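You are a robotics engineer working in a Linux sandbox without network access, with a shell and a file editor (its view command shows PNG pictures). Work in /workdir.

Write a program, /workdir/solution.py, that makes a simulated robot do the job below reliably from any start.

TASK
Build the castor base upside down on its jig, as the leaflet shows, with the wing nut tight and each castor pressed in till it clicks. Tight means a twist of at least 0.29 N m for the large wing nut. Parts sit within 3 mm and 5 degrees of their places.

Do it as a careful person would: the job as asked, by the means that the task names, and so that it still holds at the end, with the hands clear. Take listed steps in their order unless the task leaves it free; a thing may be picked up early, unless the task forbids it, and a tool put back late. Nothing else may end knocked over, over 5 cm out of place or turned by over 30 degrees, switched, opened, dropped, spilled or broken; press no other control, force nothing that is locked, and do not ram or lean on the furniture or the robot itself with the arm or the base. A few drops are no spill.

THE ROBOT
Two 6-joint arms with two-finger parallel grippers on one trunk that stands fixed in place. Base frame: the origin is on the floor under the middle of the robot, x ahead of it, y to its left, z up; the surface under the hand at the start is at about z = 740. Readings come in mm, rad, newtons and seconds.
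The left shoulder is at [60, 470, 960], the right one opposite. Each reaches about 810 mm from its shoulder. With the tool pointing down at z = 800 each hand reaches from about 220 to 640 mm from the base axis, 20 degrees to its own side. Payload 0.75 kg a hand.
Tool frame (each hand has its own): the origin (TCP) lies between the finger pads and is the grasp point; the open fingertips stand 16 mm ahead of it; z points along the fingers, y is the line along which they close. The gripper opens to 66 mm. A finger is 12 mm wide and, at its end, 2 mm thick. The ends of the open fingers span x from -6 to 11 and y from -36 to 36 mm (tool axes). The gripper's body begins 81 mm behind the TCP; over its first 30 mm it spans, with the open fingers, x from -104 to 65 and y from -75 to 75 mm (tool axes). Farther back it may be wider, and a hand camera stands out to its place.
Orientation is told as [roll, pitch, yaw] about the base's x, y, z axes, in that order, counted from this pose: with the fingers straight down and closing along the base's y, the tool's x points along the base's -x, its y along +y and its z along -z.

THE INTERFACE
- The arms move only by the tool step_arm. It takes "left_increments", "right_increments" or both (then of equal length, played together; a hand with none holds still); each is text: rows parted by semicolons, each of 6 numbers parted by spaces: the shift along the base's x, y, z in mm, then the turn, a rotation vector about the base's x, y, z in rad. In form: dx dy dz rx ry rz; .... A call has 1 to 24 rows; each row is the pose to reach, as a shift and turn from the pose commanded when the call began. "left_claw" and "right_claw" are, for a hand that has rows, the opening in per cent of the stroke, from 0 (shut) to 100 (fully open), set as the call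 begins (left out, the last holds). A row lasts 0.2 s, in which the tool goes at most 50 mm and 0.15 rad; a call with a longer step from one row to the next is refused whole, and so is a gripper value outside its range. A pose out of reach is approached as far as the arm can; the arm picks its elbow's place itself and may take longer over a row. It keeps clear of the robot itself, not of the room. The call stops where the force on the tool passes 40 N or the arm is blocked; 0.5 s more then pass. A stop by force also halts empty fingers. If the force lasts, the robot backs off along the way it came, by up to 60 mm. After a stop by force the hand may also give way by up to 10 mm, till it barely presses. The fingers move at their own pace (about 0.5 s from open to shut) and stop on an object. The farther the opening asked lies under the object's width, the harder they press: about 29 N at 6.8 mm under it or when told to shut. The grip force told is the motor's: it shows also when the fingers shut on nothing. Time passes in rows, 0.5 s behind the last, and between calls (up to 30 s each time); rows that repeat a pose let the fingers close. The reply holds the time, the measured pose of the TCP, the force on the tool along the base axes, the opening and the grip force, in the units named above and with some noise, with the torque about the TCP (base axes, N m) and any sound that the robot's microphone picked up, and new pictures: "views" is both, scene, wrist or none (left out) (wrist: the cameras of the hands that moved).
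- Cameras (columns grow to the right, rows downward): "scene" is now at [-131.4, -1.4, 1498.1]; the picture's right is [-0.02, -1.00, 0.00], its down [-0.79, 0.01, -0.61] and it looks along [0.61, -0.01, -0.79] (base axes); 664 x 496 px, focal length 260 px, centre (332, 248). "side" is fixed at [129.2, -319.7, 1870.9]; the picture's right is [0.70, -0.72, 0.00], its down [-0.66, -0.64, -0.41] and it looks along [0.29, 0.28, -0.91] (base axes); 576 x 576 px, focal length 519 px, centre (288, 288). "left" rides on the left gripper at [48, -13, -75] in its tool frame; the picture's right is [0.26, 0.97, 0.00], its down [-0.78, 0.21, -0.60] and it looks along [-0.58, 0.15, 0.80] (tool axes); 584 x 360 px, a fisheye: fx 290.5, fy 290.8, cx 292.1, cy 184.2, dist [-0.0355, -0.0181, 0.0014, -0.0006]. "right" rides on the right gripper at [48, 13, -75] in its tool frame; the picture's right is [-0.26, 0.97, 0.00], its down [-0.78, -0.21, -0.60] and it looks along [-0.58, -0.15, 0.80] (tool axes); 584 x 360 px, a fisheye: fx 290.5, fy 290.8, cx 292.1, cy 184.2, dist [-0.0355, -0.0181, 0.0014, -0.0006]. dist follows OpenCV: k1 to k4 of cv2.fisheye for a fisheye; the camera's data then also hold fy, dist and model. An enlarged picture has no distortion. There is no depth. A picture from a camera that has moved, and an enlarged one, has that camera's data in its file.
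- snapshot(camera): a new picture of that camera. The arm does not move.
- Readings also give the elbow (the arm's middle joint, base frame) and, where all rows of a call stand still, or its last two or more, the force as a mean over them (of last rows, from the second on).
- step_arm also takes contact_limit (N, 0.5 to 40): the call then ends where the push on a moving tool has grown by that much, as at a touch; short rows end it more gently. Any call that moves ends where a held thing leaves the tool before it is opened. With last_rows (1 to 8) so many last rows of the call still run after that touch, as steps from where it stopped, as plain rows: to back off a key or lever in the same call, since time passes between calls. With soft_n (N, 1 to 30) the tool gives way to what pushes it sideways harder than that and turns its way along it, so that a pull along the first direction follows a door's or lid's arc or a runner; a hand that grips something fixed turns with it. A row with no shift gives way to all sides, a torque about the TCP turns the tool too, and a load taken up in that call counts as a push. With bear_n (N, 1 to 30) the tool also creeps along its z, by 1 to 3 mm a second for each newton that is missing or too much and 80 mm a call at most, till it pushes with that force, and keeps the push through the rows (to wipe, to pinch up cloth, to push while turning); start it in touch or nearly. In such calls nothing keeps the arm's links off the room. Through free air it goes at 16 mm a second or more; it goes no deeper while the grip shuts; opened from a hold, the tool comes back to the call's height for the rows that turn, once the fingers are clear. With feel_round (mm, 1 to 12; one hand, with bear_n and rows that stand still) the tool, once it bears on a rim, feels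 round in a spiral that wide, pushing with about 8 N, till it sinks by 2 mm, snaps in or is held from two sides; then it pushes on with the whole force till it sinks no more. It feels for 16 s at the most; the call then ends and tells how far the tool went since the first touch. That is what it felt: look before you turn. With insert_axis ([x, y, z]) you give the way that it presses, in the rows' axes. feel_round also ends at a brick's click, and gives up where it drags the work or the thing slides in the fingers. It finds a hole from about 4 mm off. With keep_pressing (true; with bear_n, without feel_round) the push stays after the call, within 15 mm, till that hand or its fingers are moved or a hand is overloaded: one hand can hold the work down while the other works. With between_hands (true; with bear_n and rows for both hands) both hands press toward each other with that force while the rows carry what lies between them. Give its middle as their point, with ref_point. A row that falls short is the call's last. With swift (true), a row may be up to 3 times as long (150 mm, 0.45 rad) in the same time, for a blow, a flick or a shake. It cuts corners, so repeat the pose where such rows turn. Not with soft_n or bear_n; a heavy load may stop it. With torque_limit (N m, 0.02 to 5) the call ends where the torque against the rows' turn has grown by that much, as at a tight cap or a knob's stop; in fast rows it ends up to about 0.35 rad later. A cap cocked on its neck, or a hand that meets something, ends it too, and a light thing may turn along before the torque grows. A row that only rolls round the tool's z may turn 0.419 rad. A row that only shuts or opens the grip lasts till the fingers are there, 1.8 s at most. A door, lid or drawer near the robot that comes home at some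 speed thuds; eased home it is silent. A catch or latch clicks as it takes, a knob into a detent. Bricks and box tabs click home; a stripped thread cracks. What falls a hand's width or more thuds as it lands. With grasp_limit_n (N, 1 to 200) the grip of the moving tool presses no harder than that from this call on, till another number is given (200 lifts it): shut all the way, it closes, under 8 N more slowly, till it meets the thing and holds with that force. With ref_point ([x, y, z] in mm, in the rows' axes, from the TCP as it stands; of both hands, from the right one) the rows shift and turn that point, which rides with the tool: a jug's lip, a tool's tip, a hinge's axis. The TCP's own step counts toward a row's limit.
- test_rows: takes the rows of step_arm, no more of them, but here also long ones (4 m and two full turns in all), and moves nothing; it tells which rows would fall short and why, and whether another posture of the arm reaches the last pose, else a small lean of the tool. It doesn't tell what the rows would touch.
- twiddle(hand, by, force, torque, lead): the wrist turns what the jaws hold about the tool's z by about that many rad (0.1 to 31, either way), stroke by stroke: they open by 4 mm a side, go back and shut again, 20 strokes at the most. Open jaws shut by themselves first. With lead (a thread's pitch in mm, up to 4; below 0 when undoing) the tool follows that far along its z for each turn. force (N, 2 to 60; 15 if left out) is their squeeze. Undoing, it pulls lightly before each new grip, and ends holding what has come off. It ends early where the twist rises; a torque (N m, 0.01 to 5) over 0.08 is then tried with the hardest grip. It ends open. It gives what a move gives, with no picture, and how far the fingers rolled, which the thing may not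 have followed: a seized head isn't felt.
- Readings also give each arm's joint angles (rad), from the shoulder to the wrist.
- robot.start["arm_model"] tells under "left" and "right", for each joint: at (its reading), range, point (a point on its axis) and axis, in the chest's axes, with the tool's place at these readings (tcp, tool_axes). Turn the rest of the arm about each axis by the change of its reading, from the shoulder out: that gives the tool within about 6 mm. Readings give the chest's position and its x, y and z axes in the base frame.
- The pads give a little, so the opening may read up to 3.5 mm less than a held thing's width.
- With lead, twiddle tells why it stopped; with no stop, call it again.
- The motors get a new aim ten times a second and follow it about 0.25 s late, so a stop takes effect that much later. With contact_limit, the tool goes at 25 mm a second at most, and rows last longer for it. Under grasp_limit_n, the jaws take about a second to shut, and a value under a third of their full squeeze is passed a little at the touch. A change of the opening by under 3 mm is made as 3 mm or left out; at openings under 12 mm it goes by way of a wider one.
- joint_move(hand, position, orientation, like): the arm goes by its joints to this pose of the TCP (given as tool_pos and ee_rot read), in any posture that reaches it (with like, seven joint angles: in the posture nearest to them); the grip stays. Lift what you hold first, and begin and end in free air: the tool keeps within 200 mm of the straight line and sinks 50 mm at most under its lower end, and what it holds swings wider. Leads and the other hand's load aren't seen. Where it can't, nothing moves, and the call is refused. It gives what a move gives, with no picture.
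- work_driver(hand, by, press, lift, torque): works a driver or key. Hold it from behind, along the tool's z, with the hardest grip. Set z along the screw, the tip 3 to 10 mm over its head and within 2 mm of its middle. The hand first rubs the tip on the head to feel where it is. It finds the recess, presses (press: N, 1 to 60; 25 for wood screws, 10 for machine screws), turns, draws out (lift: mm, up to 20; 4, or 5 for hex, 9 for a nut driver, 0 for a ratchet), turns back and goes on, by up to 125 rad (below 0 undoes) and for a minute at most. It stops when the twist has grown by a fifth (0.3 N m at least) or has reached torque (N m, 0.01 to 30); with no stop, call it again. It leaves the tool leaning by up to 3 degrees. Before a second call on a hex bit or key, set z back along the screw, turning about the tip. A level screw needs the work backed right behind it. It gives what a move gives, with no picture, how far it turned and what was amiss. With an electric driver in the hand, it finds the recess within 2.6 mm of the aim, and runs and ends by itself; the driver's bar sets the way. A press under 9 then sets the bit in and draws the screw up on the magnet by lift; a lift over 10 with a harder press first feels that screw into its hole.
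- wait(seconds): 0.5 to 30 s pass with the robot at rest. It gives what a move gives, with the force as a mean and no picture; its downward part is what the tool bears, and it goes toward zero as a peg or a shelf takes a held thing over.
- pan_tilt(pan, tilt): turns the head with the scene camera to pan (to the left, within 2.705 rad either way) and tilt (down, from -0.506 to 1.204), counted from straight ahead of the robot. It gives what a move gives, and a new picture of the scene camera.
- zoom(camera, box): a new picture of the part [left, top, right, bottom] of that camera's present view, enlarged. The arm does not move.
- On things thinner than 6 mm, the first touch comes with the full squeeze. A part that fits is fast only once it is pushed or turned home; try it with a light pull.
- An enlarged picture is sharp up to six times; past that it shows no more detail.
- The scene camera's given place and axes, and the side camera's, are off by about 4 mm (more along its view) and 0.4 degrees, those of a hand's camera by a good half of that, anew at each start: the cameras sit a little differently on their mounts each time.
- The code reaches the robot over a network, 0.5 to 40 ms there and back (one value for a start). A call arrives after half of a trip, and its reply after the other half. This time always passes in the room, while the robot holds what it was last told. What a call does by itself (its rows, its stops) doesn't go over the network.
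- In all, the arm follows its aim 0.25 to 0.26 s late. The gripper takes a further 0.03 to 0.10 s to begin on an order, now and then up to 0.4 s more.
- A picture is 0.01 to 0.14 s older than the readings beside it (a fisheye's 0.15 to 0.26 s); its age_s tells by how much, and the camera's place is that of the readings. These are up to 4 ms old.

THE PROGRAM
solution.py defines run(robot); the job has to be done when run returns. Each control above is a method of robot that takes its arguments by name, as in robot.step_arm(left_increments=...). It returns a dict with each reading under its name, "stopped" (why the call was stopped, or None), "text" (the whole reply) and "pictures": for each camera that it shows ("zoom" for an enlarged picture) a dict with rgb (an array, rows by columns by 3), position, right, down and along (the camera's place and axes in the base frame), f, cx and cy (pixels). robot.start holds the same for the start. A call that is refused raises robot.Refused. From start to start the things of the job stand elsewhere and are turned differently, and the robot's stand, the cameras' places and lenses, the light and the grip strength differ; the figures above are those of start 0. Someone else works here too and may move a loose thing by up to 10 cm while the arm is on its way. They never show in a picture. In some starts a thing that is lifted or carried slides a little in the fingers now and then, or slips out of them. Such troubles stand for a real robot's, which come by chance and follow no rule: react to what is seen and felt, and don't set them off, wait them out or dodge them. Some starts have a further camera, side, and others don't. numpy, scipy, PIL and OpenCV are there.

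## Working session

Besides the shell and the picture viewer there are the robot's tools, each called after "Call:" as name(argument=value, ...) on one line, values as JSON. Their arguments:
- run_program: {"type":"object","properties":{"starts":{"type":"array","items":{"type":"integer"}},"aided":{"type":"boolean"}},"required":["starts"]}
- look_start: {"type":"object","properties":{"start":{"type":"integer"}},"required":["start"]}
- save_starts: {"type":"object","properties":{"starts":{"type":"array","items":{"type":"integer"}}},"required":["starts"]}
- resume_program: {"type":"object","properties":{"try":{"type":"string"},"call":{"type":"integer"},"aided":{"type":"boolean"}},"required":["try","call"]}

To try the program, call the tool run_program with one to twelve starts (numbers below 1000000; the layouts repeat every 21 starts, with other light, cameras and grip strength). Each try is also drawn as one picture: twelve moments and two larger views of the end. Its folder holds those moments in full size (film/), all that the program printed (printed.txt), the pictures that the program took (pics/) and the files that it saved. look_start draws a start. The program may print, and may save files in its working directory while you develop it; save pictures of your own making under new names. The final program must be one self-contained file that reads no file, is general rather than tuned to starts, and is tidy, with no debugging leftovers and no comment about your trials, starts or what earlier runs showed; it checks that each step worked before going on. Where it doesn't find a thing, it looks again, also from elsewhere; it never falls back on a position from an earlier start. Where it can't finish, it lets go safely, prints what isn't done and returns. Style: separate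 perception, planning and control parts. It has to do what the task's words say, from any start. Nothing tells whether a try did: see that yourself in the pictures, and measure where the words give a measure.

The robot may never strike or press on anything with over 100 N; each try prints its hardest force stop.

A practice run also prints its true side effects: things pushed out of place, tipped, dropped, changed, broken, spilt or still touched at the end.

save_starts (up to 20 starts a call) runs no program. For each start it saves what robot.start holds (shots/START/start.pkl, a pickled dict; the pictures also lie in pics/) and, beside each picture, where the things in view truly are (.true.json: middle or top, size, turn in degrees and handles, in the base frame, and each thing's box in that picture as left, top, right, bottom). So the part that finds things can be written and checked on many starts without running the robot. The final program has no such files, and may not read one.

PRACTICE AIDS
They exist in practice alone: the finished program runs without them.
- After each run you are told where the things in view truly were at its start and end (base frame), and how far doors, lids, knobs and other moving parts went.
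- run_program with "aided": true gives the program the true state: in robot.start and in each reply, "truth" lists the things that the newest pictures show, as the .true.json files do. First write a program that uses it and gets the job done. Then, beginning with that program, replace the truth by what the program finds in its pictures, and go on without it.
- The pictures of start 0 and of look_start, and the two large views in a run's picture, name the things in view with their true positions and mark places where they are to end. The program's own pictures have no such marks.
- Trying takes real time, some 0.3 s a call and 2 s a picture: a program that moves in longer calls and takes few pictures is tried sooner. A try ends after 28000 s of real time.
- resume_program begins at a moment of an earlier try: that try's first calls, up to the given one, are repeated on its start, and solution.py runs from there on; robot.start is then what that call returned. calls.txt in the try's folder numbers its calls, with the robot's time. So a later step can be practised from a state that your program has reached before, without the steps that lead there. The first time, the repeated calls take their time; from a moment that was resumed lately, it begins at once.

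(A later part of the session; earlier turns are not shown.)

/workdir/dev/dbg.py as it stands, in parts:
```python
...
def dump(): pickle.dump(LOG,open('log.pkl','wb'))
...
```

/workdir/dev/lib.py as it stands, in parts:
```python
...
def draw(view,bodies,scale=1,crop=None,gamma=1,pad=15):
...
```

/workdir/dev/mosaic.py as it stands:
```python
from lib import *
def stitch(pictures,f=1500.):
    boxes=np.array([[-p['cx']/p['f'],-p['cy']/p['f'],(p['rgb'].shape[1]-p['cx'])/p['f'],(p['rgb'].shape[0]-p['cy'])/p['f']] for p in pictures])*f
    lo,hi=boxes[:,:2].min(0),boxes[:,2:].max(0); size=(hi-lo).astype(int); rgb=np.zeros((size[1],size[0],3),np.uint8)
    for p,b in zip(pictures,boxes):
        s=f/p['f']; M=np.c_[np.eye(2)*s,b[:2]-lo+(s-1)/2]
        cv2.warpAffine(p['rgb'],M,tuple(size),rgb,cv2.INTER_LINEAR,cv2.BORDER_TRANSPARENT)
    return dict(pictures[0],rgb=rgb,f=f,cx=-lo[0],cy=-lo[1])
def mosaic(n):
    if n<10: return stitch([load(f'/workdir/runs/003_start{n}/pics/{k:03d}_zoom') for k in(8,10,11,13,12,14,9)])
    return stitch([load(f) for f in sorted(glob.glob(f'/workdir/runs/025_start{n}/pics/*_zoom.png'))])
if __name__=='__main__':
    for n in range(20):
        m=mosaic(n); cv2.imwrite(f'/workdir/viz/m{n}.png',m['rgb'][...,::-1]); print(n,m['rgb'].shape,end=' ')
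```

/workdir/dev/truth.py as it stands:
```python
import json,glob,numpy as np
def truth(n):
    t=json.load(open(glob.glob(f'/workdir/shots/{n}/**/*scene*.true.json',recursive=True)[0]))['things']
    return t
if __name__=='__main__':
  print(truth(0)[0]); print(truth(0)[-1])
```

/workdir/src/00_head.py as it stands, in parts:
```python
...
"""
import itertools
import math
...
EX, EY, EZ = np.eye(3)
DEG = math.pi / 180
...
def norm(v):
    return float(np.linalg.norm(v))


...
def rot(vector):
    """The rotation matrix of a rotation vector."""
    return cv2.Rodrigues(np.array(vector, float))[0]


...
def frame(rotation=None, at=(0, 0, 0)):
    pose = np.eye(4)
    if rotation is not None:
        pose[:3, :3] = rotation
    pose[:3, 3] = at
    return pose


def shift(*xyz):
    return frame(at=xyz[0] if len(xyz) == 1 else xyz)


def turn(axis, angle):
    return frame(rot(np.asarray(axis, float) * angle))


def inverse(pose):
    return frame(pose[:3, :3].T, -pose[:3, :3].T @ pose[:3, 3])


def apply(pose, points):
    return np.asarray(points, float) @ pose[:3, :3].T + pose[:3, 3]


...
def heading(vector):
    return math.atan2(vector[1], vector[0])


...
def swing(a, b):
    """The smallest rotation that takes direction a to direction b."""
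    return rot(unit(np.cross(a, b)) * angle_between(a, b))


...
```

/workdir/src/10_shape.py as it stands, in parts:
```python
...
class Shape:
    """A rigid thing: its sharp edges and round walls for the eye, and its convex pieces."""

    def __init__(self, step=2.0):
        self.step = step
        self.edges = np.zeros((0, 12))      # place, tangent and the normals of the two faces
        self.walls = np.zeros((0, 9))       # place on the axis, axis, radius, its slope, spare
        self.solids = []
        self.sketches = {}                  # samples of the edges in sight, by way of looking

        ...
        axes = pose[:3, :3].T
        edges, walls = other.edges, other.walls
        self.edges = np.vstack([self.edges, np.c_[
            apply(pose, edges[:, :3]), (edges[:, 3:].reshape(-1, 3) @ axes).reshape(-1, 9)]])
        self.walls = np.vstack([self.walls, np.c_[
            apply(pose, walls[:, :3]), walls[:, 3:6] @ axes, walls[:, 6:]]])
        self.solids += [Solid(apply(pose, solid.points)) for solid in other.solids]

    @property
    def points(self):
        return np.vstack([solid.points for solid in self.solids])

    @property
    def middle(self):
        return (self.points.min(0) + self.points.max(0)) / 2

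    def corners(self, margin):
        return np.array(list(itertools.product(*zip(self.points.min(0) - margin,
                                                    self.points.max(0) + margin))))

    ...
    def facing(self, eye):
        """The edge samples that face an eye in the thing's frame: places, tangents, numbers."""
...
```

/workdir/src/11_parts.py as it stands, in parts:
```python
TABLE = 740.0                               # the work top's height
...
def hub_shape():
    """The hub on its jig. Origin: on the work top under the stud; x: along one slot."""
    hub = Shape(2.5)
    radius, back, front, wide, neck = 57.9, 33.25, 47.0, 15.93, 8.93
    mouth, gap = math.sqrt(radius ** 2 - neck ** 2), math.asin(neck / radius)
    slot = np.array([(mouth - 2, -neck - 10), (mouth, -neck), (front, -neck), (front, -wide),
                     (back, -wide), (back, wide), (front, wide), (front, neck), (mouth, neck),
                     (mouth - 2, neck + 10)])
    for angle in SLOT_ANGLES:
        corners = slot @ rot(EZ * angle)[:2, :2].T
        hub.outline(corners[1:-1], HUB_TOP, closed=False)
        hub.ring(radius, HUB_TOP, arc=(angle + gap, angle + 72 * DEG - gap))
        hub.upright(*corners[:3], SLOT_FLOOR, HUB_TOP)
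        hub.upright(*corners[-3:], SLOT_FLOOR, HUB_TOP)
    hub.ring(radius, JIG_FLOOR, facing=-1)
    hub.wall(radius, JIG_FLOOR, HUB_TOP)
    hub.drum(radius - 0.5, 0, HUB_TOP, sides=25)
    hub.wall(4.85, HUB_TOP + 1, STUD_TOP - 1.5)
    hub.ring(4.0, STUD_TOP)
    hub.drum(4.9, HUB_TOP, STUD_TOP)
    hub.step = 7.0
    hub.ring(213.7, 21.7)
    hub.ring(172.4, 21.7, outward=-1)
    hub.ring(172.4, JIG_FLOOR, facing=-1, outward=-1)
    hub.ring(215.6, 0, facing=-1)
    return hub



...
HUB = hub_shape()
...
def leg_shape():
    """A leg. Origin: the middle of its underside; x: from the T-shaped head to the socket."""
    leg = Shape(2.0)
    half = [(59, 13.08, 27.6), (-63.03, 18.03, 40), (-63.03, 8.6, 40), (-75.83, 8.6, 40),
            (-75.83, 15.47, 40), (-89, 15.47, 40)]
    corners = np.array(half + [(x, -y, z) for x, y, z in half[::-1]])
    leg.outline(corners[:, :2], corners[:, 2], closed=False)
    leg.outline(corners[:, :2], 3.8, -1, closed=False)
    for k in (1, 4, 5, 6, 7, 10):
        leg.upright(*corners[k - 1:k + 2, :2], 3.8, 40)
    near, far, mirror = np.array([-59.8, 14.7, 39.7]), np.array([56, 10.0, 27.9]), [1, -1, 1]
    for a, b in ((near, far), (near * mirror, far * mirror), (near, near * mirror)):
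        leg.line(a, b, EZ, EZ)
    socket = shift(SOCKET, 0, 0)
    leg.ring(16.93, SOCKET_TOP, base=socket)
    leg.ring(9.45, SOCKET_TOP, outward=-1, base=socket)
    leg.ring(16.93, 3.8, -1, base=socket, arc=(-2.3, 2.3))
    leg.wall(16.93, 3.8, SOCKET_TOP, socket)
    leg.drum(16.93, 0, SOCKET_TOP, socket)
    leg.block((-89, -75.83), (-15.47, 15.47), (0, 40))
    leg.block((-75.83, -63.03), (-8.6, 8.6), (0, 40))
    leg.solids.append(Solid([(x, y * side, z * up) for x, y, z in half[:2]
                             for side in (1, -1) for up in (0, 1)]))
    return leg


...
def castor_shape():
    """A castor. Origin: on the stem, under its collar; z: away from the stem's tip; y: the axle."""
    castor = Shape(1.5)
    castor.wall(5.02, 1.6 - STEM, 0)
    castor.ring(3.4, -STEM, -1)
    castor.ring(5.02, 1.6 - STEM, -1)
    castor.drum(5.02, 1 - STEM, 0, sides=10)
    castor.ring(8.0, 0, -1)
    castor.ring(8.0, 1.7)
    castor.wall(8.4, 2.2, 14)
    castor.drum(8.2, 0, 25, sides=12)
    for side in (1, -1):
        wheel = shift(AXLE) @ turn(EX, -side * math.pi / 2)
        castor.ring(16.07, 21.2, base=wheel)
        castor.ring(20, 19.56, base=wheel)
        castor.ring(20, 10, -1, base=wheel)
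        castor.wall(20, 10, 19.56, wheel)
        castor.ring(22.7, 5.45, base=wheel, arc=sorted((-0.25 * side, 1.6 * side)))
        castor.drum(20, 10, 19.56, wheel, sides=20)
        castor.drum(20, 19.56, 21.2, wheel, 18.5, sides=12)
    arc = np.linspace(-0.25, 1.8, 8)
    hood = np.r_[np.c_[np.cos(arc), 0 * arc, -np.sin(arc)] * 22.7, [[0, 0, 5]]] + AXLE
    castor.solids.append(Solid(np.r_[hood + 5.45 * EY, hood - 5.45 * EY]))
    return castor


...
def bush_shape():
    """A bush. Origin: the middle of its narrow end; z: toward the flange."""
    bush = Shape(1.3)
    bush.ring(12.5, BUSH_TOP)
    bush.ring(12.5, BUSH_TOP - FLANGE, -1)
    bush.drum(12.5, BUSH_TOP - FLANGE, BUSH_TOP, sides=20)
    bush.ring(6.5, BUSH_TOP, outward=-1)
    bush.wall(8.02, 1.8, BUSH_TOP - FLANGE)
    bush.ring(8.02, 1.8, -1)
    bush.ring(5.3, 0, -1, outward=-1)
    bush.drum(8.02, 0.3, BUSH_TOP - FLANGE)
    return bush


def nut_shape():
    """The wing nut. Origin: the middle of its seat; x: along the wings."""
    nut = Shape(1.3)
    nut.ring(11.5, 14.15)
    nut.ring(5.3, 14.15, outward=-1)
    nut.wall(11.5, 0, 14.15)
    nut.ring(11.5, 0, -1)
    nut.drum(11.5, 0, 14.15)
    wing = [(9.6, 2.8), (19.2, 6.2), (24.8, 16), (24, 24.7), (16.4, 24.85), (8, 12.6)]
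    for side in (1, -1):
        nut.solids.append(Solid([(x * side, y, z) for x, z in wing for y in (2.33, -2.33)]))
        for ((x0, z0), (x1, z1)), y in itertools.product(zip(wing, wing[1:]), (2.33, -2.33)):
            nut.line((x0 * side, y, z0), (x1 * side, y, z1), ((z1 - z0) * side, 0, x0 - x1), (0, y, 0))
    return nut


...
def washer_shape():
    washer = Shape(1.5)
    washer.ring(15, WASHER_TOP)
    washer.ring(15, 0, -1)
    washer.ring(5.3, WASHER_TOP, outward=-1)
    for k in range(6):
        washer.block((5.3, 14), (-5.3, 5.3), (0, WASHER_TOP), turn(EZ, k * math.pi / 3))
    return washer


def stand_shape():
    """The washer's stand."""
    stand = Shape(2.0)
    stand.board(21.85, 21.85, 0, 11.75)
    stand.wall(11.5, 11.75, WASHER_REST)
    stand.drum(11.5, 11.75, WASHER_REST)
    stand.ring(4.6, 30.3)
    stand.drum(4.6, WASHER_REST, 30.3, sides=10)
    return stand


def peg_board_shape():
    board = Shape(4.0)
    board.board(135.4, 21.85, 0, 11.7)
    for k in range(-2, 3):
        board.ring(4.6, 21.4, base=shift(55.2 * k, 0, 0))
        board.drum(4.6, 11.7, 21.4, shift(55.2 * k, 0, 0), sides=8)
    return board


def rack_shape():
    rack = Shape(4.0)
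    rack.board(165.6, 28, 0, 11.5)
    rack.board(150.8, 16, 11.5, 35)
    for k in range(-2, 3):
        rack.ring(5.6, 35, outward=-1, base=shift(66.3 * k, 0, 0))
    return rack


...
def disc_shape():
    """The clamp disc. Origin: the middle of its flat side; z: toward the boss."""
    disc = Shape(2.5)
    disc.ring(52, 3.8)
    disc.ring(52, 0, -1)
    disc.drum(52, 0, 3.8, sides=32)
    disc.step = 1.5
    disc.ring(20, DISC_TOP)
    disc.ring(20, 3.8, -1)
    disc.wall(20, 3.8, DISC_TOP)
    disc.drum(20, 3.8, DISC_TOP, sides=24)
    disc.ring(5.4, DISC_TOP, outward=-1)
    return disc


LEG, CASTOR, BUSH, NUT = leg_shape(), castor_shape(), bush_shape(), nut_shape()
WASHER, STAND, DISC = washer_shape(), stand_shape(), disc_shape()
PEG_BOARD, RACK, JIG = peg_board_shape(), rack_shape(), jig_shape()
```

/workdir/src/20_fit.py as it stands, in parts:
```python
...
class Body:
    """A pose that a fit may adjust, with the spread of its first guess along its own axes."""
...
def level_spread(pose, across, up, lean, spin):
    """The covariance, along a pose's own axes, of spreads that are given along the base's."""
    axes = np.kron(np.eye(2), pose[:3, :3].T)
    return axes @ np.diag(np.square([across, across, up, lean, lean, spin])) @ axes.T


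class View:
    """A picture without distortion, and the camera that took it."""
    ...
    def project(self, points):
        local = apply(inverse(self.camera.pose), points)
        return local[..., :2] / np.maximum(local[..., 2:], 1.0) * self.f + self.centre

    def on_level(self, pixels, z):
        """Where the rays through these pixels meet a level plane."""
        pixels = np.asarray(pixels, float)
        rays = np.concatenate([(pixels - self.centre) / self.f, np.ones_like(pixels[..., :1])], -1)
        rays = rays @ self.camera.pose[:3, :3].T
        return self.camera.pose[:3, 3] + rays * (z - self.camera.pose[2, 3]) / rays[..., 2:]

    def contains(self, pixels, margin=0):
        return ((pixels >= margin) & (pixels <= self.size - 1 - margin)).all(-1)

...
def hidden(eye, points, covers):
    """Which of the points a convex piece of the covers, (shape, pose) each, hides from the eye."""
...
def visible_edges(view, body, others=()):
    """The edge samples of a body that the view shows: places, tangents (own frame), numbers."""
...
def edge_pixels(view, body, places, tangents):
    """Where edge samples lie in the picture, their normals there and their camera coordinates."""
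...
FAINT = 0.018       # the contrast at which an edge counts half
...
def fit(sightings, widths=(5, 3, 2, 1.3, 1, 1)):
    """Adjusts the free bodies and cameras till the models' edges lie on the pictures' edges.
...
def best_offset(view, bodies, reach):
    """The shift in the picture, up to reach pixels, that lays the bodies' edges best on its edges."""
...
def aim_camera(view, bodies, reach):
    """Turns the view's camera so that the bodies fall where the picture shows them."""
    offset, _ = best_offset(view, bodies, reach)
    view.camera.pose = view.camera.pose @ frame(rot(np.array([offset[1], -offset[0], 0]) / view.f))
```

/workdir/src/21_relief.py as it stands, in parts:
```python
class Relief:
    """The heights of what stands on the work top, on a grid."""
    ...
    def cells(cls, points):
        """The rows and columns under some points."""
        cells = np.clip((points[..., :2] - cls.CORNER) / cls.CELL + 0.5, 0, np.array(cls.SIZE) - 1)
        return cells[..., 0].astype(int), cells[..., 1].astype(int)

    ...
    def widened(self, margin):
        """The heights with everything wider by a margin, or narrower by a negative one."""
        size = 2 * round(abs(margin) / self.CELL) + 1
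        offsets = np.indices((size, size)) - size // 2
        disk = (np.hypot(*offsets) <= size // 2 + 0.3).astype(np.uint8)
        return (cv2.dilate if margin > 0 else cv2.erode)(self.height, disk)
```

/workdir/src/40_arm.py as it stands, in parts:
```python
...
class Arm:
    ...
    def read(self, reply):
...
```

View /workdir/viz/a.png

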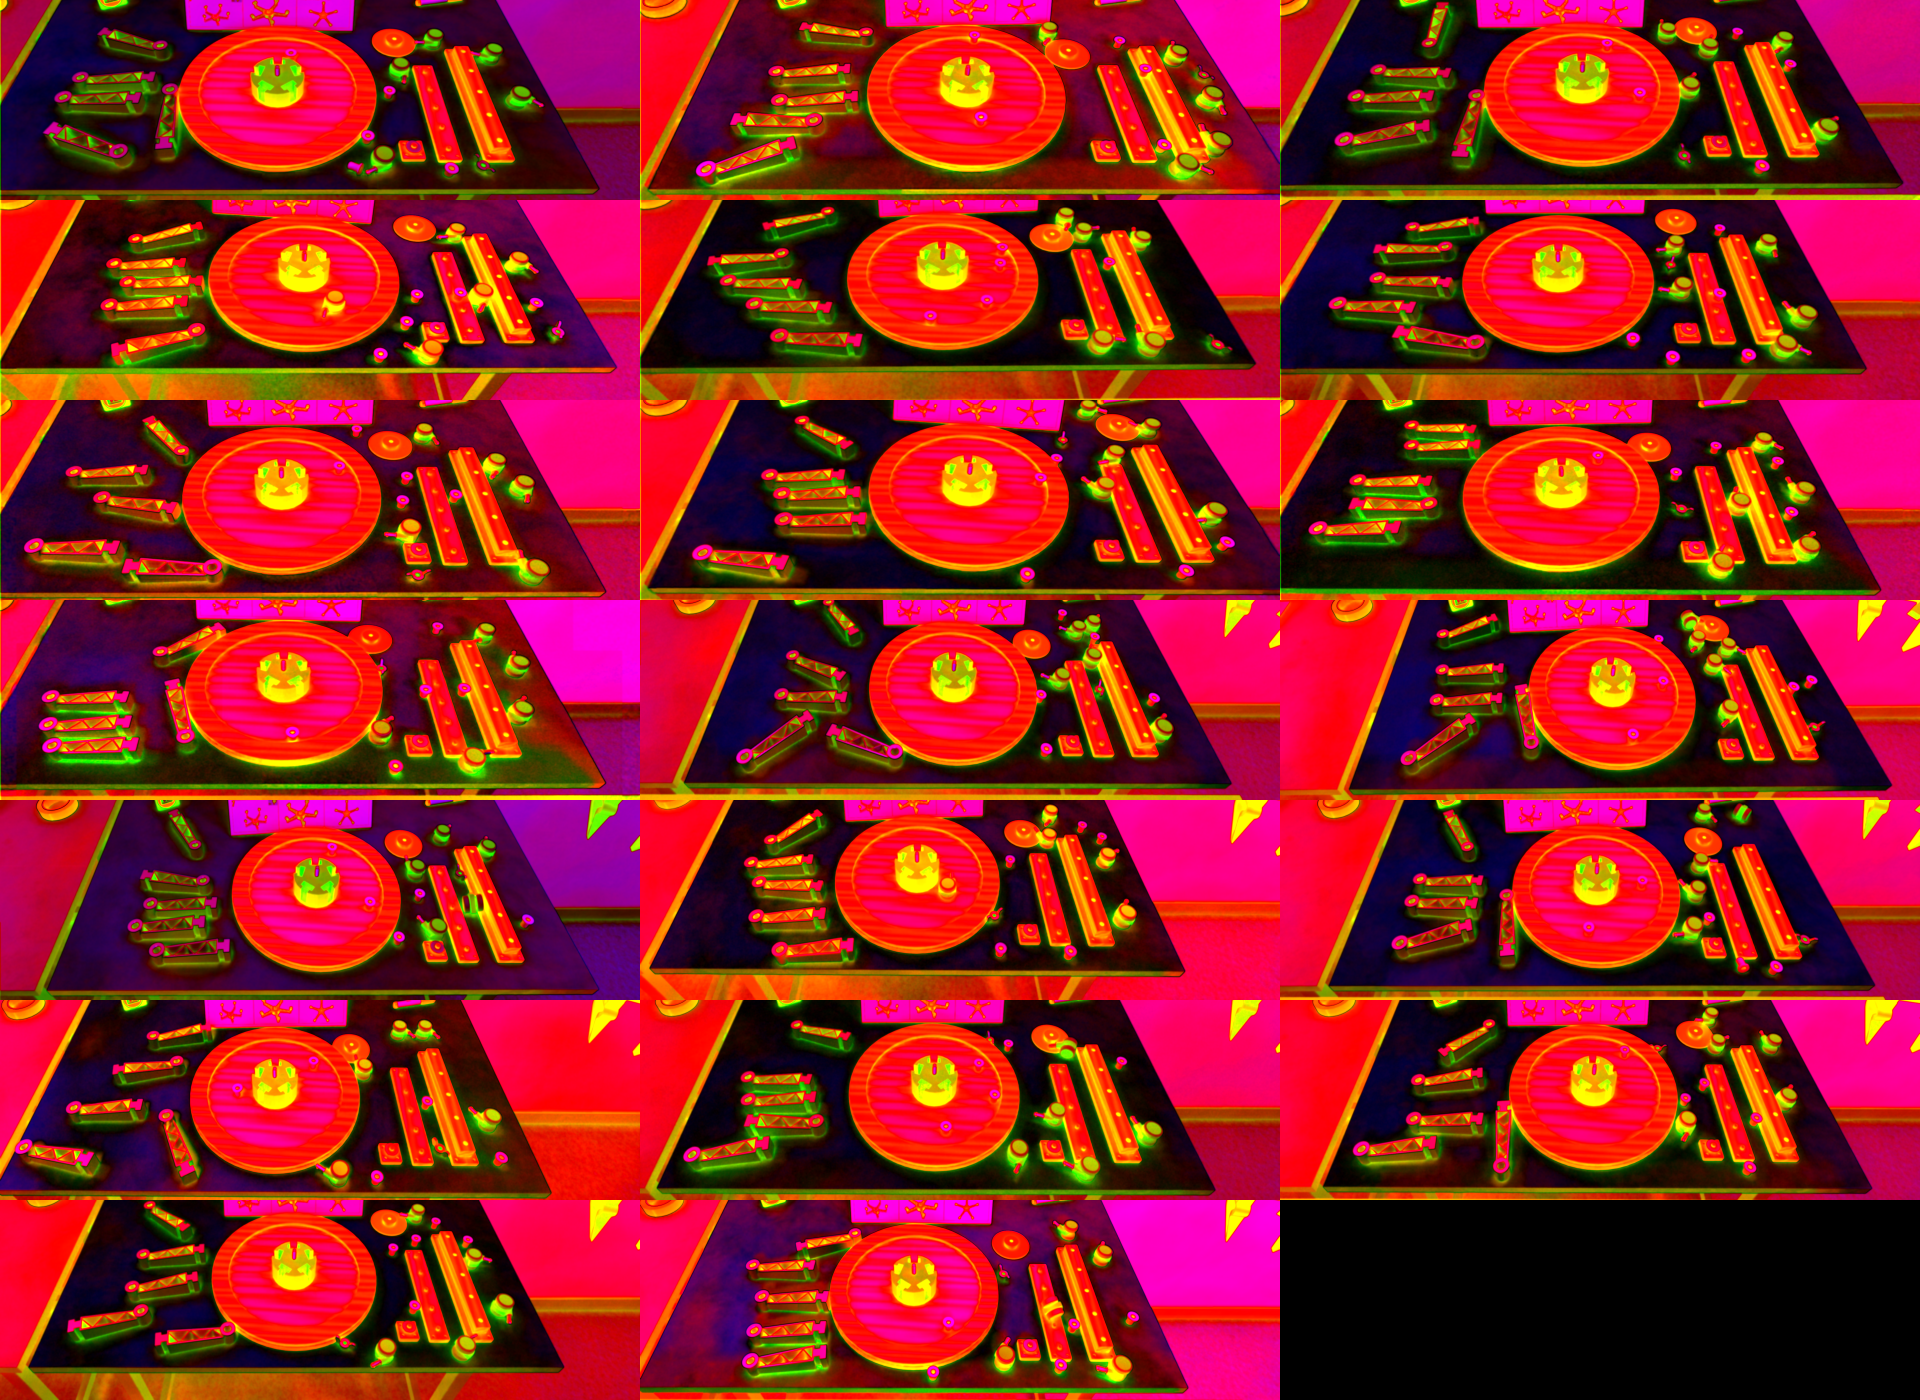

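```bash
cd /workdir; python3 - <<'EOF'
import re
s=open('src/10_shape.py').read()
s=s.replace('''    @property
    def points(self):''','''    @functools.cached_property
    def points(self):''').replace('''    @property
    def middle(self):
        return (self.points.min(0) + self.points.max(0)) / 2
''','''    @functools.cached_property
    def middle(self):
        return (self.points.min(0) + self.points.max(0)) / 2

    @functools.cached_property
    def radius(self):
        return float(np.linalg.norm(self.points - self.middle, axis=1).max())
''').replace('''    def __init__(self, step=2.0):
        self.step = step''','''    def __init__(self, step=2.0, name="thing"):
        self.step, self.name = step, name''')
open('src/10_shape.py','w').write(s)
s=open('src/00_head.py').read().replace('import itertools','import functools\nimport itertools')
open('src/00_head.py','w').write(s)
s=open('src/11_parts.py').read()
for a,b in (('hub = Shape(2.5)','hub'),('leg = Shape(2.0)','leg'),('castor = Shape(1.5)','castor'),('bush = Shape(1.3)','bush'),('nut = Shape(1.3)','wing nut'),('washer = Shape(1.5)','washer'),('disc = Shape(2.5)','clamp disc'),('stand = Shape(2.0)','stand'),('board = Shape(4.0)','peg board'),('rack = Shape(4.0)','rack')):
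    s=s.replace(a,a[:-1]+f', "{b}")')
open('src/11_parts.py','w').write(s)
EOF
cat > src/22_search.py <<'EOF'


BINS, SAMPLES, NEUTRAL = 8, 96, 70      # edge directions; samples of a sketch; a hidden edge's score


def sketch(shape, eye):
    """A fixed number of the edge samples that an eye in the shape's frame sees."""
    sight = eye - shape.middle
    distance = math.sqrt(sight @ sight)
    key = (*(sight * 9 / distance).round(), round(math.log(distance)))
    if key not in shape.sketches:
        places, tangents, _ = shape.facing(eye)
        seen = np.flatnonzero(~hidden(eye, places, [(shape, np.eye(4))]))
        chosen = seen[np.linspace(0, len(seen) - 1, SAMPLES).astype(int)]
        shape.sketches[key] = np.c_[places[chosen], tangents[chosen]]
    return shape.sketches[key]


def outlined(view, clouds, grow=0):
    """The pixels within the outline of any of some clouds of points."""
    mask = np.zeros(view.size[::-1], np.uint8)
    for points in clouds:
        outline = cv2.convexHull(view.project(points).clip(-9000, 9000).round().astype(np.int32))
        cv2.fillConvexPoly(mask, outline, 1)
        if grow:
            cv2.polylines(mask, [outline], True, 1, 2 * grow)
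    return mask > 0


def silhouette(view, bodies, grow=0):
    return outlined(view, [apply(b.pose, s.points) for b in bodies for s in b.shape.solids], grow)


def round_kernel(radius):
    return cv2.getStructuringElement(cv2.MORPH_ELLIPSE, (2 * radius + 1,) * 2)


class EdgeMap:
    """How well each pixel of a view lies on an edge, for each direction that the edge may have.

    The coarse layers forgive a miss of SLACK pixels, the fine ones of about one.
    """

    SLACK = 4

    def __init__(self, view):
        self.view, fine, coarse = view, [], []
        for angle in np.arange(BINS) * math.pi / BINS:
            x, y = math.cos(angle), math.sin(angle)
            mix = np.array([[4 * x * x - 3, 8 * x * y, 4 * y * y - 3]], np.float32)
            energy = np.maximum(cv2.transform(view.tensor(1.2), mix), 0)
            across = np.zeros((3, 3), np.uint8)
            across[1, 1] = across[1 + round(y), 1 + round(x)] = across[1 - round(y), 1 - round(x)] = 1
            energy *= energy >= cv2.dilate(energy, across)
            ridges = (energy / (energy + (1.2 * FAINT) ** 2) * 255).astype(np.uint8)
            near = cv2.dilate(ridges, round_kernel(1))
            fine.append(np.maximum(near, cv2.dilate(ridges, round_kernel(2)) // 2))
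            coarse.append(cv2.dilate(ridges, round_kernel(self.SLACK)))
        self.fine, self.coarse = np.array(fine), np.array(coarse)

    def blank(self, mask):
        self.fine[:, mask] = self.coarse[:, mask] = NEUTRAL

    def erase(self, body):
        """Takes out a body's own edges, but not those of what may lie on it."""
        places, tangents, _ = visible_edges(self.view, body)
        pixels, normals, local = edge_pixels(self.view, body, places, tangents)
        along = normals[:, ::-1] * [1, -1] * self.view.f / local[:, 2:] * body.shape.step * 0.6
        strokes = np.stack([pixels - along, pixels + along], 1).round().astype(np.int32)
        for k in range(BINS):
            near = abs(normals @ [math.cos(k * math.pi / BINS), math.sin(k * math.pi / BINS)]) > 0.8
            for layer, width in ((self.fine[k], 5), (self.coarse[k], 2 * self.SLACK + 2)):
                mask = cv2.polylines(np.zeros_like(layer), strokes[near], False, 1, width)
                np.minimum(layer, NEUTRAL, out=layer, where=mask > 0)

    def scores(self, layers, shape, poses, offsets):
        """How well the shape matches at each pose (rows) when shifted by each offset (pixels)."""
        view = self.view
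        relative = inverse(view.camera.pose) @ poses
        eyes = -np.einsum("tab,ta->tb", relative[:, :3, :3], relative[:, :3, 3])
        samples = np.array([sketch(shape, eye) for eye in eyes])
        axes = relative[:, :3, :3].transpose(0, 2, 1)
        local, along = samples[..., :3] @ axes + relative[:, None, :3, 3], samples[..., 3:] @ axes
        flat = (local[..., :2] / np.maximum(local[..., 2:], 1)).clip(-2, 2)
        way = along[..., :2] - flat * along[..., 2:]
        bins = (np.arctan2(way[..., 0], -way[..., 1]) / math.pi * BINS).round().astype(int) % BINS
        pixels = (flat * view.f + view.centre).round().astype(int)
        low = pixels.min((0, 1)) + offsets.min(0)
        size = pixels.max((0, 1)) + offsets.max(0) - low + 1
        window = np.full((BINS, size[1], size[0]), NEUTRAL, np.uint8)
        a, b = np.clip(low, 0, view.size), np.clip(low + size, 0, view.size)
        if (b > a).all():
            window[:, a[1] - low[1]:b[1] - low[1], a[0] - low[0]:b[0] - low[0]] = (
                layers[:, a[1]:b[1], a[0]:b[0]])
        starts = (bins * size[1] + pixels[..., 1] - low[1]) * size[0] + pixels[..., 0] - low[0]
        steps, window = offsets[:, 1] * size[0] + offsets[:, 0], window.ravel()
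        return np.array([window.take(start[:, None] + steps).sum(0, np.uint16)
                         for start in starts]) / (255.0 * SAMPLES)

    def placed(self, shape, rests, pixel, level):
        """The rests, on a level, moved so that the shape's middle shows at a pixel."""
        poses, middles = rests.copy(), rests[:, :3, :3] @ shape.middle + rests[:, :3, 3]
        pixels = np.broadcast_to(pixel, (len(rests), 2))
        poses[:, :3, 3] += self.view.on_level(pixels, level + middles[:, 2:]) - middles
        return poses

    def search(self, shape, rests, region, count, level=TABLE):
        """The best matches with the shape's middle in a region: for each, its score and poses.

        rests are the poses that the shape may have over the origin of its support.
        """
        stride, found = self.SLACK + 1, []
        spots = np.argwhere(region[::stride, ::stride])[:, ::-1] * stride
        tiles = spots // round(0.1 * self.view.f) @ [1, 1000]
        for tile in np.unique(tiles):
            own = spots[tiles == tile]
            anchor = own.mean(0).round().astype(int)
            scores = self.scores(self.coarse, shape, self.placed(shape, rests, anchor, level), own - anchor)
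            best = scores.max(0)
            while best.max() > 0.5:
                k = best.argmax()
                near = np.linalg.norm(own - own[k], axis=1) < 2.5 * stride
                found.append((best[k], own[k], rests[np.argsort(-scores[:, near].max(1))[:10]]))
                best[near] = 0
        found.sort(key=lambda match: -match[0])
        matches = [self.sharpen(shape, likely, spot, level) for _, spot, likely in found[:count]]
        return sorted(matches, key=lambda match: -match[0])

    def sharpen(self, shape, rests, spot, level):
        """The best score in the fine layers near a spot, and the few poses that come close to it."""
        scale = self.view.f / norm(self.view.on_level(spot, level) - self.view.camera.pose[:3, 3])
        spins = np.array([0, -1, 1, -2, 2]) * 2.5 / (shape.radius * scale)
        rests = np.concatenate([turn(EZ, spin) @ rests for spin in spins])
        offsets = np.argwhere(round_kernel(11)) - 11
        scores = self.scores(self.fine, shape, self.placed(shape, rests, spot, level), offsets)
        best = scores.max(1).reshape(len(spins), -1)
        order = np.argsort(-best.max(0))[:3]
        order = order[best.max(0)[order] > best.max() - 0.04]
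        chosen = best.argmax(0)[order] * best.shape[1] + order
        return best.max(), self.placed(shape, rests[chosen], spot + offsets[scores[chosen].argmax(1)], level)


def resting(shape, ups, turns, symmetry=1):
    """The poses of a shape on a level support: each of its directions in ups on top, at each turn."""
    poses = []
    for up in map(unit, ups):
        level = swing(up, EZ) if up[2] > -0.999 else rot(EX * math.pi)
        height = -(shape.points @ up).min()
        poses += [frame(rot(EZ * k * 2 * math.pi / turns / symmetry) @ level, height * EZ)
                  for k in range(turns)]
    return np.array(poses)
EOF
cat > src/23_survey.py <<'EOF'


def stitch(pictures):
    """One picture out of enlarged parts of the same camera's view."""
    f = pictures[0]["f"]
    boxes = np.array([np.r_[-p["cx"], -p["cy"], np.shape(p["rgb"])[1] - p["cx"],
                            np.shape(p["rgb"])[0] - p["cy"]] * f / p["f"] for p in pictures])
    low = boxes[:, :2].min(0) + 2
    size = (boxes[:, 2:].max(0) - 2 - low).astype(int)
    rgb = np.zeros((size[1], size[0], 3), np.uint8)
    for picture, box in zip(pictures, boxes):
        scale = f / picture["f"]
        cv2.warpAffine(np.ascontiguousarray(picture["rgb"]),
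                       np.c_[np.eye(2) * scale, box[:2] - low + (scale - 1) / 2],
                       tuple(size), rgb, cv2.INTER_LINEAR, cv2.BORDER_TRANSPARENT)
    return dict(pictures[0], rgb=rgb, cx=-low[0], cy=-low[1])


def bare_top(view, centre):
    """The pixels that show the bare work top: smooth patches of the colour that it has round the jig."""
    colour = np.log(cv2.GaussianBlur(view.rgb.astype(np.float32), (0, 0), 2) + 10)
    ring = [apply(shift(centre) @ turn(EZ, angle * DEG), [radius, 0, 0])
            for angle in range(55, 306, 5) for radius in (240, 270, 300)]
    pixels = view.project(np.array(ring))
    columns, rows = pixels[view.contains(pixels)].astype(int).T
    usual = np.median(colour[rows, columns], 0)
    light = (colour - usual).mean(2)
    tint = np.linalg.norm(colour - usual - light[..., None], axis=2) / max(norm(usual - usual.mean()), 0.08)
    tensor = view.tensor(2.0)
    smooth = (tensor[..., 0] + tensor[..., 2] < FAINT ** 2) & (tint < 1.1)
    count, labels = cv2.connectedComponents(smooth.astype(np.uint8), connectivity=4)
    area = np.bincount(labels.ravel(), minlength=count)
    tint, light = (np.bincount(labels.ravel(), part.ravel()) / np.maximum(area, 1) for part in (tint, light))
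    keep = (area > 300) & (tint < 0.55) & (light > -0.6) & (light < 0.25)
    keep[0] = False
    return keep[labels]


def all_round(count):
    """Directions that are spread evenly over the sphere."""
    rise = (np.arange(count) + 0.5) / count * 2 - 1
    angles = np.arange(count) * math.pi * (3 - math.sqrt(5))
    return np.c_[np.sqrt(1 - rise ** 2)[:, None] * np.c_[np.cos(angles), np.sin(angles)], rise]


def pitched(step):
    """Directions all round in a shape's x-z plane."""
    return [(math.sin(angle * DEG), 0, math.cos(angle * DEG)) for angle in range(0, 360, step)]


COUNTS = {LEG: 5, DISC: 1, CASTOR: 5, BUSH: 5, NUT: 1, WASHER: 1}       # large parts first
USUAL_RESTS = {
    LEG: resting(LEG, [EZ], 72), DISC: resting(DISC, [EZ], 1), CASTOR: resting(CASTOR, [EY, -EY], 24),
    BUSH: np.r_[resting(BUSH, [EZ, -EZ], 1), resting(BUSH, [(1, 0, 0.2)], 18)],
    NUT: resting(NUT, [EZ], 12, 2), WASHER: resting(WASHER, [EZ], 1)}
ODD_RESTS = {
    LEG: resting(LEG, [EY, -EY, (0.07, 0, -1), (0.15, 0, 1), (-0.15, 0, 1)], 72),
    DISC: resting(DISC, [(0.2, 0, 1), (0.4, 0, 1), (0.36, 0, -1), -EZ], 12),
    CASTOR: resting(CASTOR, [*pitched(15), *all_round(40)], 18),
    BUSH: resting(BUSH, pitched(20)[1:9], 18), NUT: resting(NUT, all_round(40), 14),
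    WASHER: resting(WASHER, [(0.3, 0, 1), (0.7, 0, 1)], 10)}
FIXTURE_RESTS = {RACK: resting(RACK, [EZ], 120, 2), PEG_BOARD: resting(PEG_BOARD, [EZ], 120, 2),
                 STAND: resting(STAND, [EZ], 8, 4)}


def observe(view, shape, pose, spread, covers=(), reach=0, widths=(5, 3, 2, 1.3, 1, 1)):
    """A shape fitted to a view, from a pose that may be off by reach, among some other bodies."""
    body, others = Body(pose, spread, shape), view.covers
    view.covers = others + [(cover.shape, cover.pose, False) for cover in covers]
    if reach:
        depth = apply(inverse(view.camera.pose) @ pose, shape.middle)[2]
        offset, _ = best_offset(view, [body], reach * view.f / depth)
        body.pose = shift(view.camera.pose[:3, :2] @ offset * depth / view.f) @ pose
    fit([(view, [body])], widths)
    view.covers = others
    return body


def best_of(bodies):
    return max(bodies, key=lambda body: body.support)


def centre_of(body):
    return apply(body.pose, body.shape.middle)


def find_hub(view):
    """The hub on its jig, anywhere before the robot, or None."""
    box = np.array(list(itertools.product((350, 720), (-300, 300), [TABLE + 45])))
    matches = EdgeMap(view).search(HUB, resting(HUB, [EZ], 12, 5), outlined(view, [box]), 6)
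    hubs = [observe(view, HUB, pose, level_spread(pose, 8, 8, 0.007, 0.2), widths=(8, 5, 3, 2, 1.3, 1, 1))
            for _, poses in matches[:2] for pose in poses[:1]]
    if not hubs or best_of(hubs).support < 0.55:
        return None
    pose = best_of(hubs).pose
    place = view.on_level(view.project(pose[:3, 3]), TABLE)
    return Body(frame(rot(EZ * heading(pose[:, 0])), place), shape=HUB)


class Survey:
    """What one view of the work top shows, apart from the things that are known already."""

    def __init__(self, view, known, region):
        self.view, self.known, self.region = view, list(known), region.copy()
        self.edges, self.found = EdgeMap(view), []
        for body in known:
            if body.shape in FIXTURE_RESTS or body.shape is HUB:
                self.edges.erase(body)
            if body.shape not in FIXTURE_RESTS and body.shape is not JIG:
                self.explain(body)

    def explain(self, body):
        mask = silhouette(self.view, [body], 2)
        self.edges.blank(mask)
        self.region &= ~mask

    def fixtures(self):
        for shape, rests in FIXTURE_RESTS.items():
            bodies = [observe(self.view, shape, pose, level_spread(pose, 5, 1, 0.004, 0.05), widths=(3, 2, 1.3, 1))
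                      for _, poses in self.edges.search(shape, rests, self.region, 12)[:3] for pose in poses[:1]]
            if bodies and best_of(bodies).support > 0.5:
                self.known.append(best_of(bodies))
                self.edges.erase(self.known[-1])
        return [body for body in self.known if body.shape in FIXTURE_RESTS]

    def parts(self, wanted):
        """Finds up to so many loose parts of each shape, first in their usual rests, then in any."""
        for rests in (USUAL_RESTS, ODD_RESTS):
            for shape, count in wanted.items():
                missing = count - sum(body.shape is shape for body in self.found)
                if missing > 0:
                    self.look_for(shape, rests[shape], missing)
        return self.found

    def look_for(self, shape, rests, count):
        floor = Relief(self.known + self.found).widened(-3)
        bodies = []
        for score, poses in self.edges.search(shape, rests, self.region, 30 + 8 * count):
            place = apply(poses[0], shape.middle)
            if score < 0.45 or len(bodies) > count + 3:
                break
            if all(norm(place - other) > 15 for other, _ in bodies):
                bodies.append((place, best_of([self.examine(shape, pose, floor) for pose in poses])))
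                bodies[-1][1].score = score
        self.tried = [(shape.name, round(float(b.score), 2), round(b.support, 2)) for _, b in bodies]
        print('   ', shape.name, *[f'{s}/{u}' for _, s, u in self.tried])
        for body in sorted((body for _, body in bodies), key=lambda body: -body.support):
            column, row = self.view.project(centre_of(body)).clip(0, self.view.size - 1).astype(int)
            if count > 0 and body.support > 0.55 and self.region[row, column]:
                self.found.append(body)
                self.explain(body)
                count -= 1

    def examine(self, shape, pose, floor):
        """Fits a match, once it is moved along its ray till it lies on what is under it."""
        ray = self.view.camera.pose[:3, 3] - apply(pose, shape.middle)
        moves = np.outer(np.arange(0, 80), ray / ray[2])
        points = apply(pose, shape.points) + moves[:, None]
        clear = (points[..., 2] - floor[Relief.cells(points)]).min(1) > -0.8
        pose = shift(moves[clear.argmax()]) @ pose
        return observe(self.view, shape, pose, level_spread(pose, 4, 1.5, 0.04, 0.2), self.known + self.found,
                       widths=(3, 2, 1.3, 1, 1))
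EOF
cat > dev/d5.py <<'EOF'
from mosaic import *
import mosaic as M
from truth import truth
np.set_printoptions(precision=1,suppress=True,linewidth=170)
from lib import stitch as st2
M.stitch=lambda p:st2(p) if p[0]['f']<1520 and p[0]['f']>1480 else M_st(p)
EOF
python3 - <<'EOF'
s=open('/workdir/dev/mosaic.py').read().replace('def stitch(','def stitch0(').replace('return stitch(','return stitch0(')
open('/workdir/dev/mosaic.py','w').write(s)
EOF
cat > dev/d5.py <<'EOF'
from mosaic import *
from truth import truth
np.set_printoptions(precision=1,suppress=True,linewidth=170)
for n in map(int,sys.argv[1:]):
    t0=time.time(); v=View(mosaic(n)); hub=find_hub(v); t1=time.time()
    w=np.array([x for x in truth(n) if 'washer' in x['name']][0]['centre'])+[170,265,0]
    print(n,'hub',hub.pose[:2,3]-w[:2],round(heading(hub.pose[:,0])/DEG,1))
    hub.pose[:2,3]=w[:2]+[{2:-5,14:-5,10:-2,11:-2,5:7.5,6:7.5,13:5.5}.get(n,0),0]
    v.camera=Body(v.told,[4,4,10,.007,.007,.007]); aim_camera(v,[hub],30); fit([(v,[hub])],(8,5,3,2,1.3,1,1)); v.camera.spread=None
    bare=bare_top(v,hub.pose[:3,3]); top=np.zeros(bare.shape,np.uint8); cv2.fillConvexPoly(top,cv2.convexHull(np.argwhere(bare)[:,::-1].astype(np.int32)),1)
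    region=(top>0)&~cv2.erode(bare.astype(np.uint8),round_kernel(6)).astype(bool)&outlined(v,[np.array(list(itertools.product((200,840),(-800,700),[750.])))])
    S=Survey(v,[hub,Body(hub.pose,None,JIG)],region); F=S.fixtures(); t2=time.time()
    found=S.parts(COUNTS); t3=time.time()
    print('  ',[f'{b.support:.2f}' for b in F],{s.name:sum(b.shape is s for b in found) for s in COUNTS if sum(b.shape is s for b in found)!=COUNTS[s]},'%.1f %.1f %.1f'%(t1-t0,t2-t1,t3-t2))
    v.rgb=v.rgb.copy(); v.rgb[bare]=v.rgb[bare]*.8
    cv2.imwrite(f'/workdir/viz/d{n}.png',draw(v,found+F,crop=True)[...,::-1])
    pickle.dump(dict(hub=hub.pose,things=[(b.shape.name,b.pose) for b in found+F]),open(f'/workdir/dev/scene{n}.pkl','wb'))
EOF
cd dev; export OMP_NUM_THREADS=1; python3 d5.py 0 3 4 & python3 d5.py 11 12 13 > /tmp/o2; wait; cat /tmp/o2
```

```text
0 hub [-3.2  7.5] 0.2
    leg 0.9/0.78 0.89/0.79 0.89/0.76 0.86/0.73 0.84/0.77 0.5/0.39 0.49/0.42 0.48/0.41 0.48/0.39
    clamp disc 0.92/0.82 0.5/0.36
    castor 0.81/0.66 0.8/0.69 0.75/0.69 0.75/0.63 0.75/0.66 0.75/0.65 0.71/0.58 0.7/0.59 0.69/0.57
    bush 0.84/0.74 0.81/0.71 0.78/0.71 0.74/0.67 0.73/0.65 0.7/0.51 0.69/0.59 0.64/0.54 0.64/0.47
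    wing nut 0.76/0.7 0.71/0.49 0.61/0.42 0.56/0.39 0.53/0.33
    washer 0.78/0.54 0.76/0.79 0.69/0.53 0.58/0.48 0.55/0.51
    castor 0.66/0.65 0.59/0.55 0.58/0.4 0.57/0.49 0.57/0.5
   ['0.82', '0.82', '0.76'] {} 1.2 2.9 9.7
3 hub [-6.6 -0.5] 0.1
    leg 0.92/0.8 0.89/0.78 0.89/0.77 0.89/0.75 0.87/0.7 0.54/0.43 0.52/0.39 0.51/0.39 0.5/0.42
    clamp disc 0.92/0.82
    castor 0.84/0.73 0.78/0.68 0.76/0.62 0.75/0.61 0.75/0.64 0.75/0.69 0.74/0.68 0.74/0.64 0.72/0.67
    bush 0.82/0.69 0.79/0.68 0.79/0.66 0.73/0.71 0.72/0.62 0.71/0.53 0.7/0.59 0.66/0.59 0.64/0.41
    wing nut 0.78/0.71 0.7/0.51 0.57/0.39 0.54/0.39 0.54/0.38
    washer 0.77/0.79 0.71/0.49 0.59/0.39 0.55/0.43 0.54/0.4
   ['0.78', '0.80', '0.63'] {} 1.2 2.7 2.5
4 hub [-0.1  2.1] 0.3
    leg 0.87/0.74 0.87/0.76 0.86/0.72 0.86/0.76 0.86/0.75 0.49/0.39 0.47/0.4 0.47/0.36 0.47/0.36
    clamp disc 0.91/0.8
    castor 0.8/0.7 0.77/0.67 0.76/0.7 0.75/0.65 0.71/0.63 0.71/0.58 0.7/0.66 0.69/0.61 0.68/0.6
    bush 0.84/0.69 0.81/0.66 0.8/0.71 0.8/0.68 0.77/0.68 0.7/0.6 0.64/0.56 0.63/0.58 0.61/0.54
    wing nut 0.76/0.67 0.51/0.35 0.48/0.35 0.48/0.31 0.47/0.32
    washer 0.74/0.78 0.55/0.44 0.53/0.4 0.51/0.39 0.5/0.42
   ['0.76', '0.74', '0.71'] {} 1.1 3.1 2.8
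11 hub [-2.4  5.7] 0.4
    leg 0.93/0.77 0.92/0.8 0.89/0.77 0.85/0.74 0.76/0.81 0.55/0.41 0.52/0.41 0.51/0.4 0.49/0.39
    clamp disc 0.75/0.65 0.46/0.36 0.46/0.38
    castor 0.82/0.7 0.82/0.72 0.78/0.71 0.75/0.68 0.74/0.66 0.73/0.64 0.72/0.74 0.72/0.69 0.7/0.6
    bush 0.83/0.69 0.83/0.69 0.81/0.71 0.76/0.52 0.72/0.53 0.7/0.66 0.66/0.45 0.65/0.61 0.65/0.47
    wing nut 0.69/0.69 0.67/0.5 0.57/0.38 0.57/0.4 0.55/0.37
    washer 0.79/0.55 0.68/0.52 0.67/0.77 0.58/0.43 0.58/0.43
    castor 0.66/0.69 0.63/0.5 0.61/0.45 0.57/0.44 0.56/0.44
    bush 0.79/0.57 0.78/0.52 0.77/0.64 0.74/0.59 0.73/0.48
   ['0.83', '0.74', '0.76'] {} 0.8 2.3 9.9
12 hub [-3.8 -4.3] 0.0
    leg 0.9/0.77 0.89/0.77 0.87/0.78 0.86/0.76 0.82/0.72 0.52/0.39 0.51/0.4 0.5/0.51 0.49/0.39
    clamp disc 0.9/0.8 0.46/0.35
    castor 0.76/0.69 0.75/0.67 0.7/0.68 0.7/0.62 0.7/0.68 0.67/0.59 0.65/0.55 0.64/0.58 0.63/0.55
    bush 0.83/0.69 0.8/0.68 0.8/0.68 0.79/0.69 0.77/0.66 0.74/0.5 0.7/0.58 0.69/0.59 0.69/0.52
    wing nut 0.76/0.71 0.66/0.48 0.6/0.39 0.55/0.37 0.52/0.34
    washer 0.79/0.51 0.68/0.77 0.66/0.51 0.59/0.42 0.56/0.44
    castor 0.59/0.35 0.54/0.4 0.53/0.42 0.53/0.38 0.53/0.47
   ['0.77', '0.81', '0.75'] {'castor': 4} 0.6 2.5 9.5
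13 hub [-9.4 -6.3] 71.6
    leg 0.88/0.75 0.87/0.76 0.87/0.76 0.85/0.76 0.83/0.76 0.54/0.41 0.5/0.4 0.48/0.38 0.47/0.42
    clamp disc 0.88/0.78
    castor 0.82/0.72 0.79/0.71 0.77/0.65 0.76/0.65 0.75/0.66 0.72/0.6 0.71/0.58 0.71/0.61 0.69/0.57
    bush 0.85/0.73 0.84/0.71 0.8/0.72 0.8/0.68 0.77/0.69 0.69/0.53 0.63/0.58 0.6/0.54 0.59/0.39
    wing nut 0.77/0.69 0.52/0.37 0.52/0.35 0.5/0.33 0.48/0.34
    washer 0.74/0.79 0.59/0.41 0.53/0.42 0.52/0.42 0.52/0.42
   ['0.83', '0.82', '0.73'] {} 0.7 2.1 2.6
```

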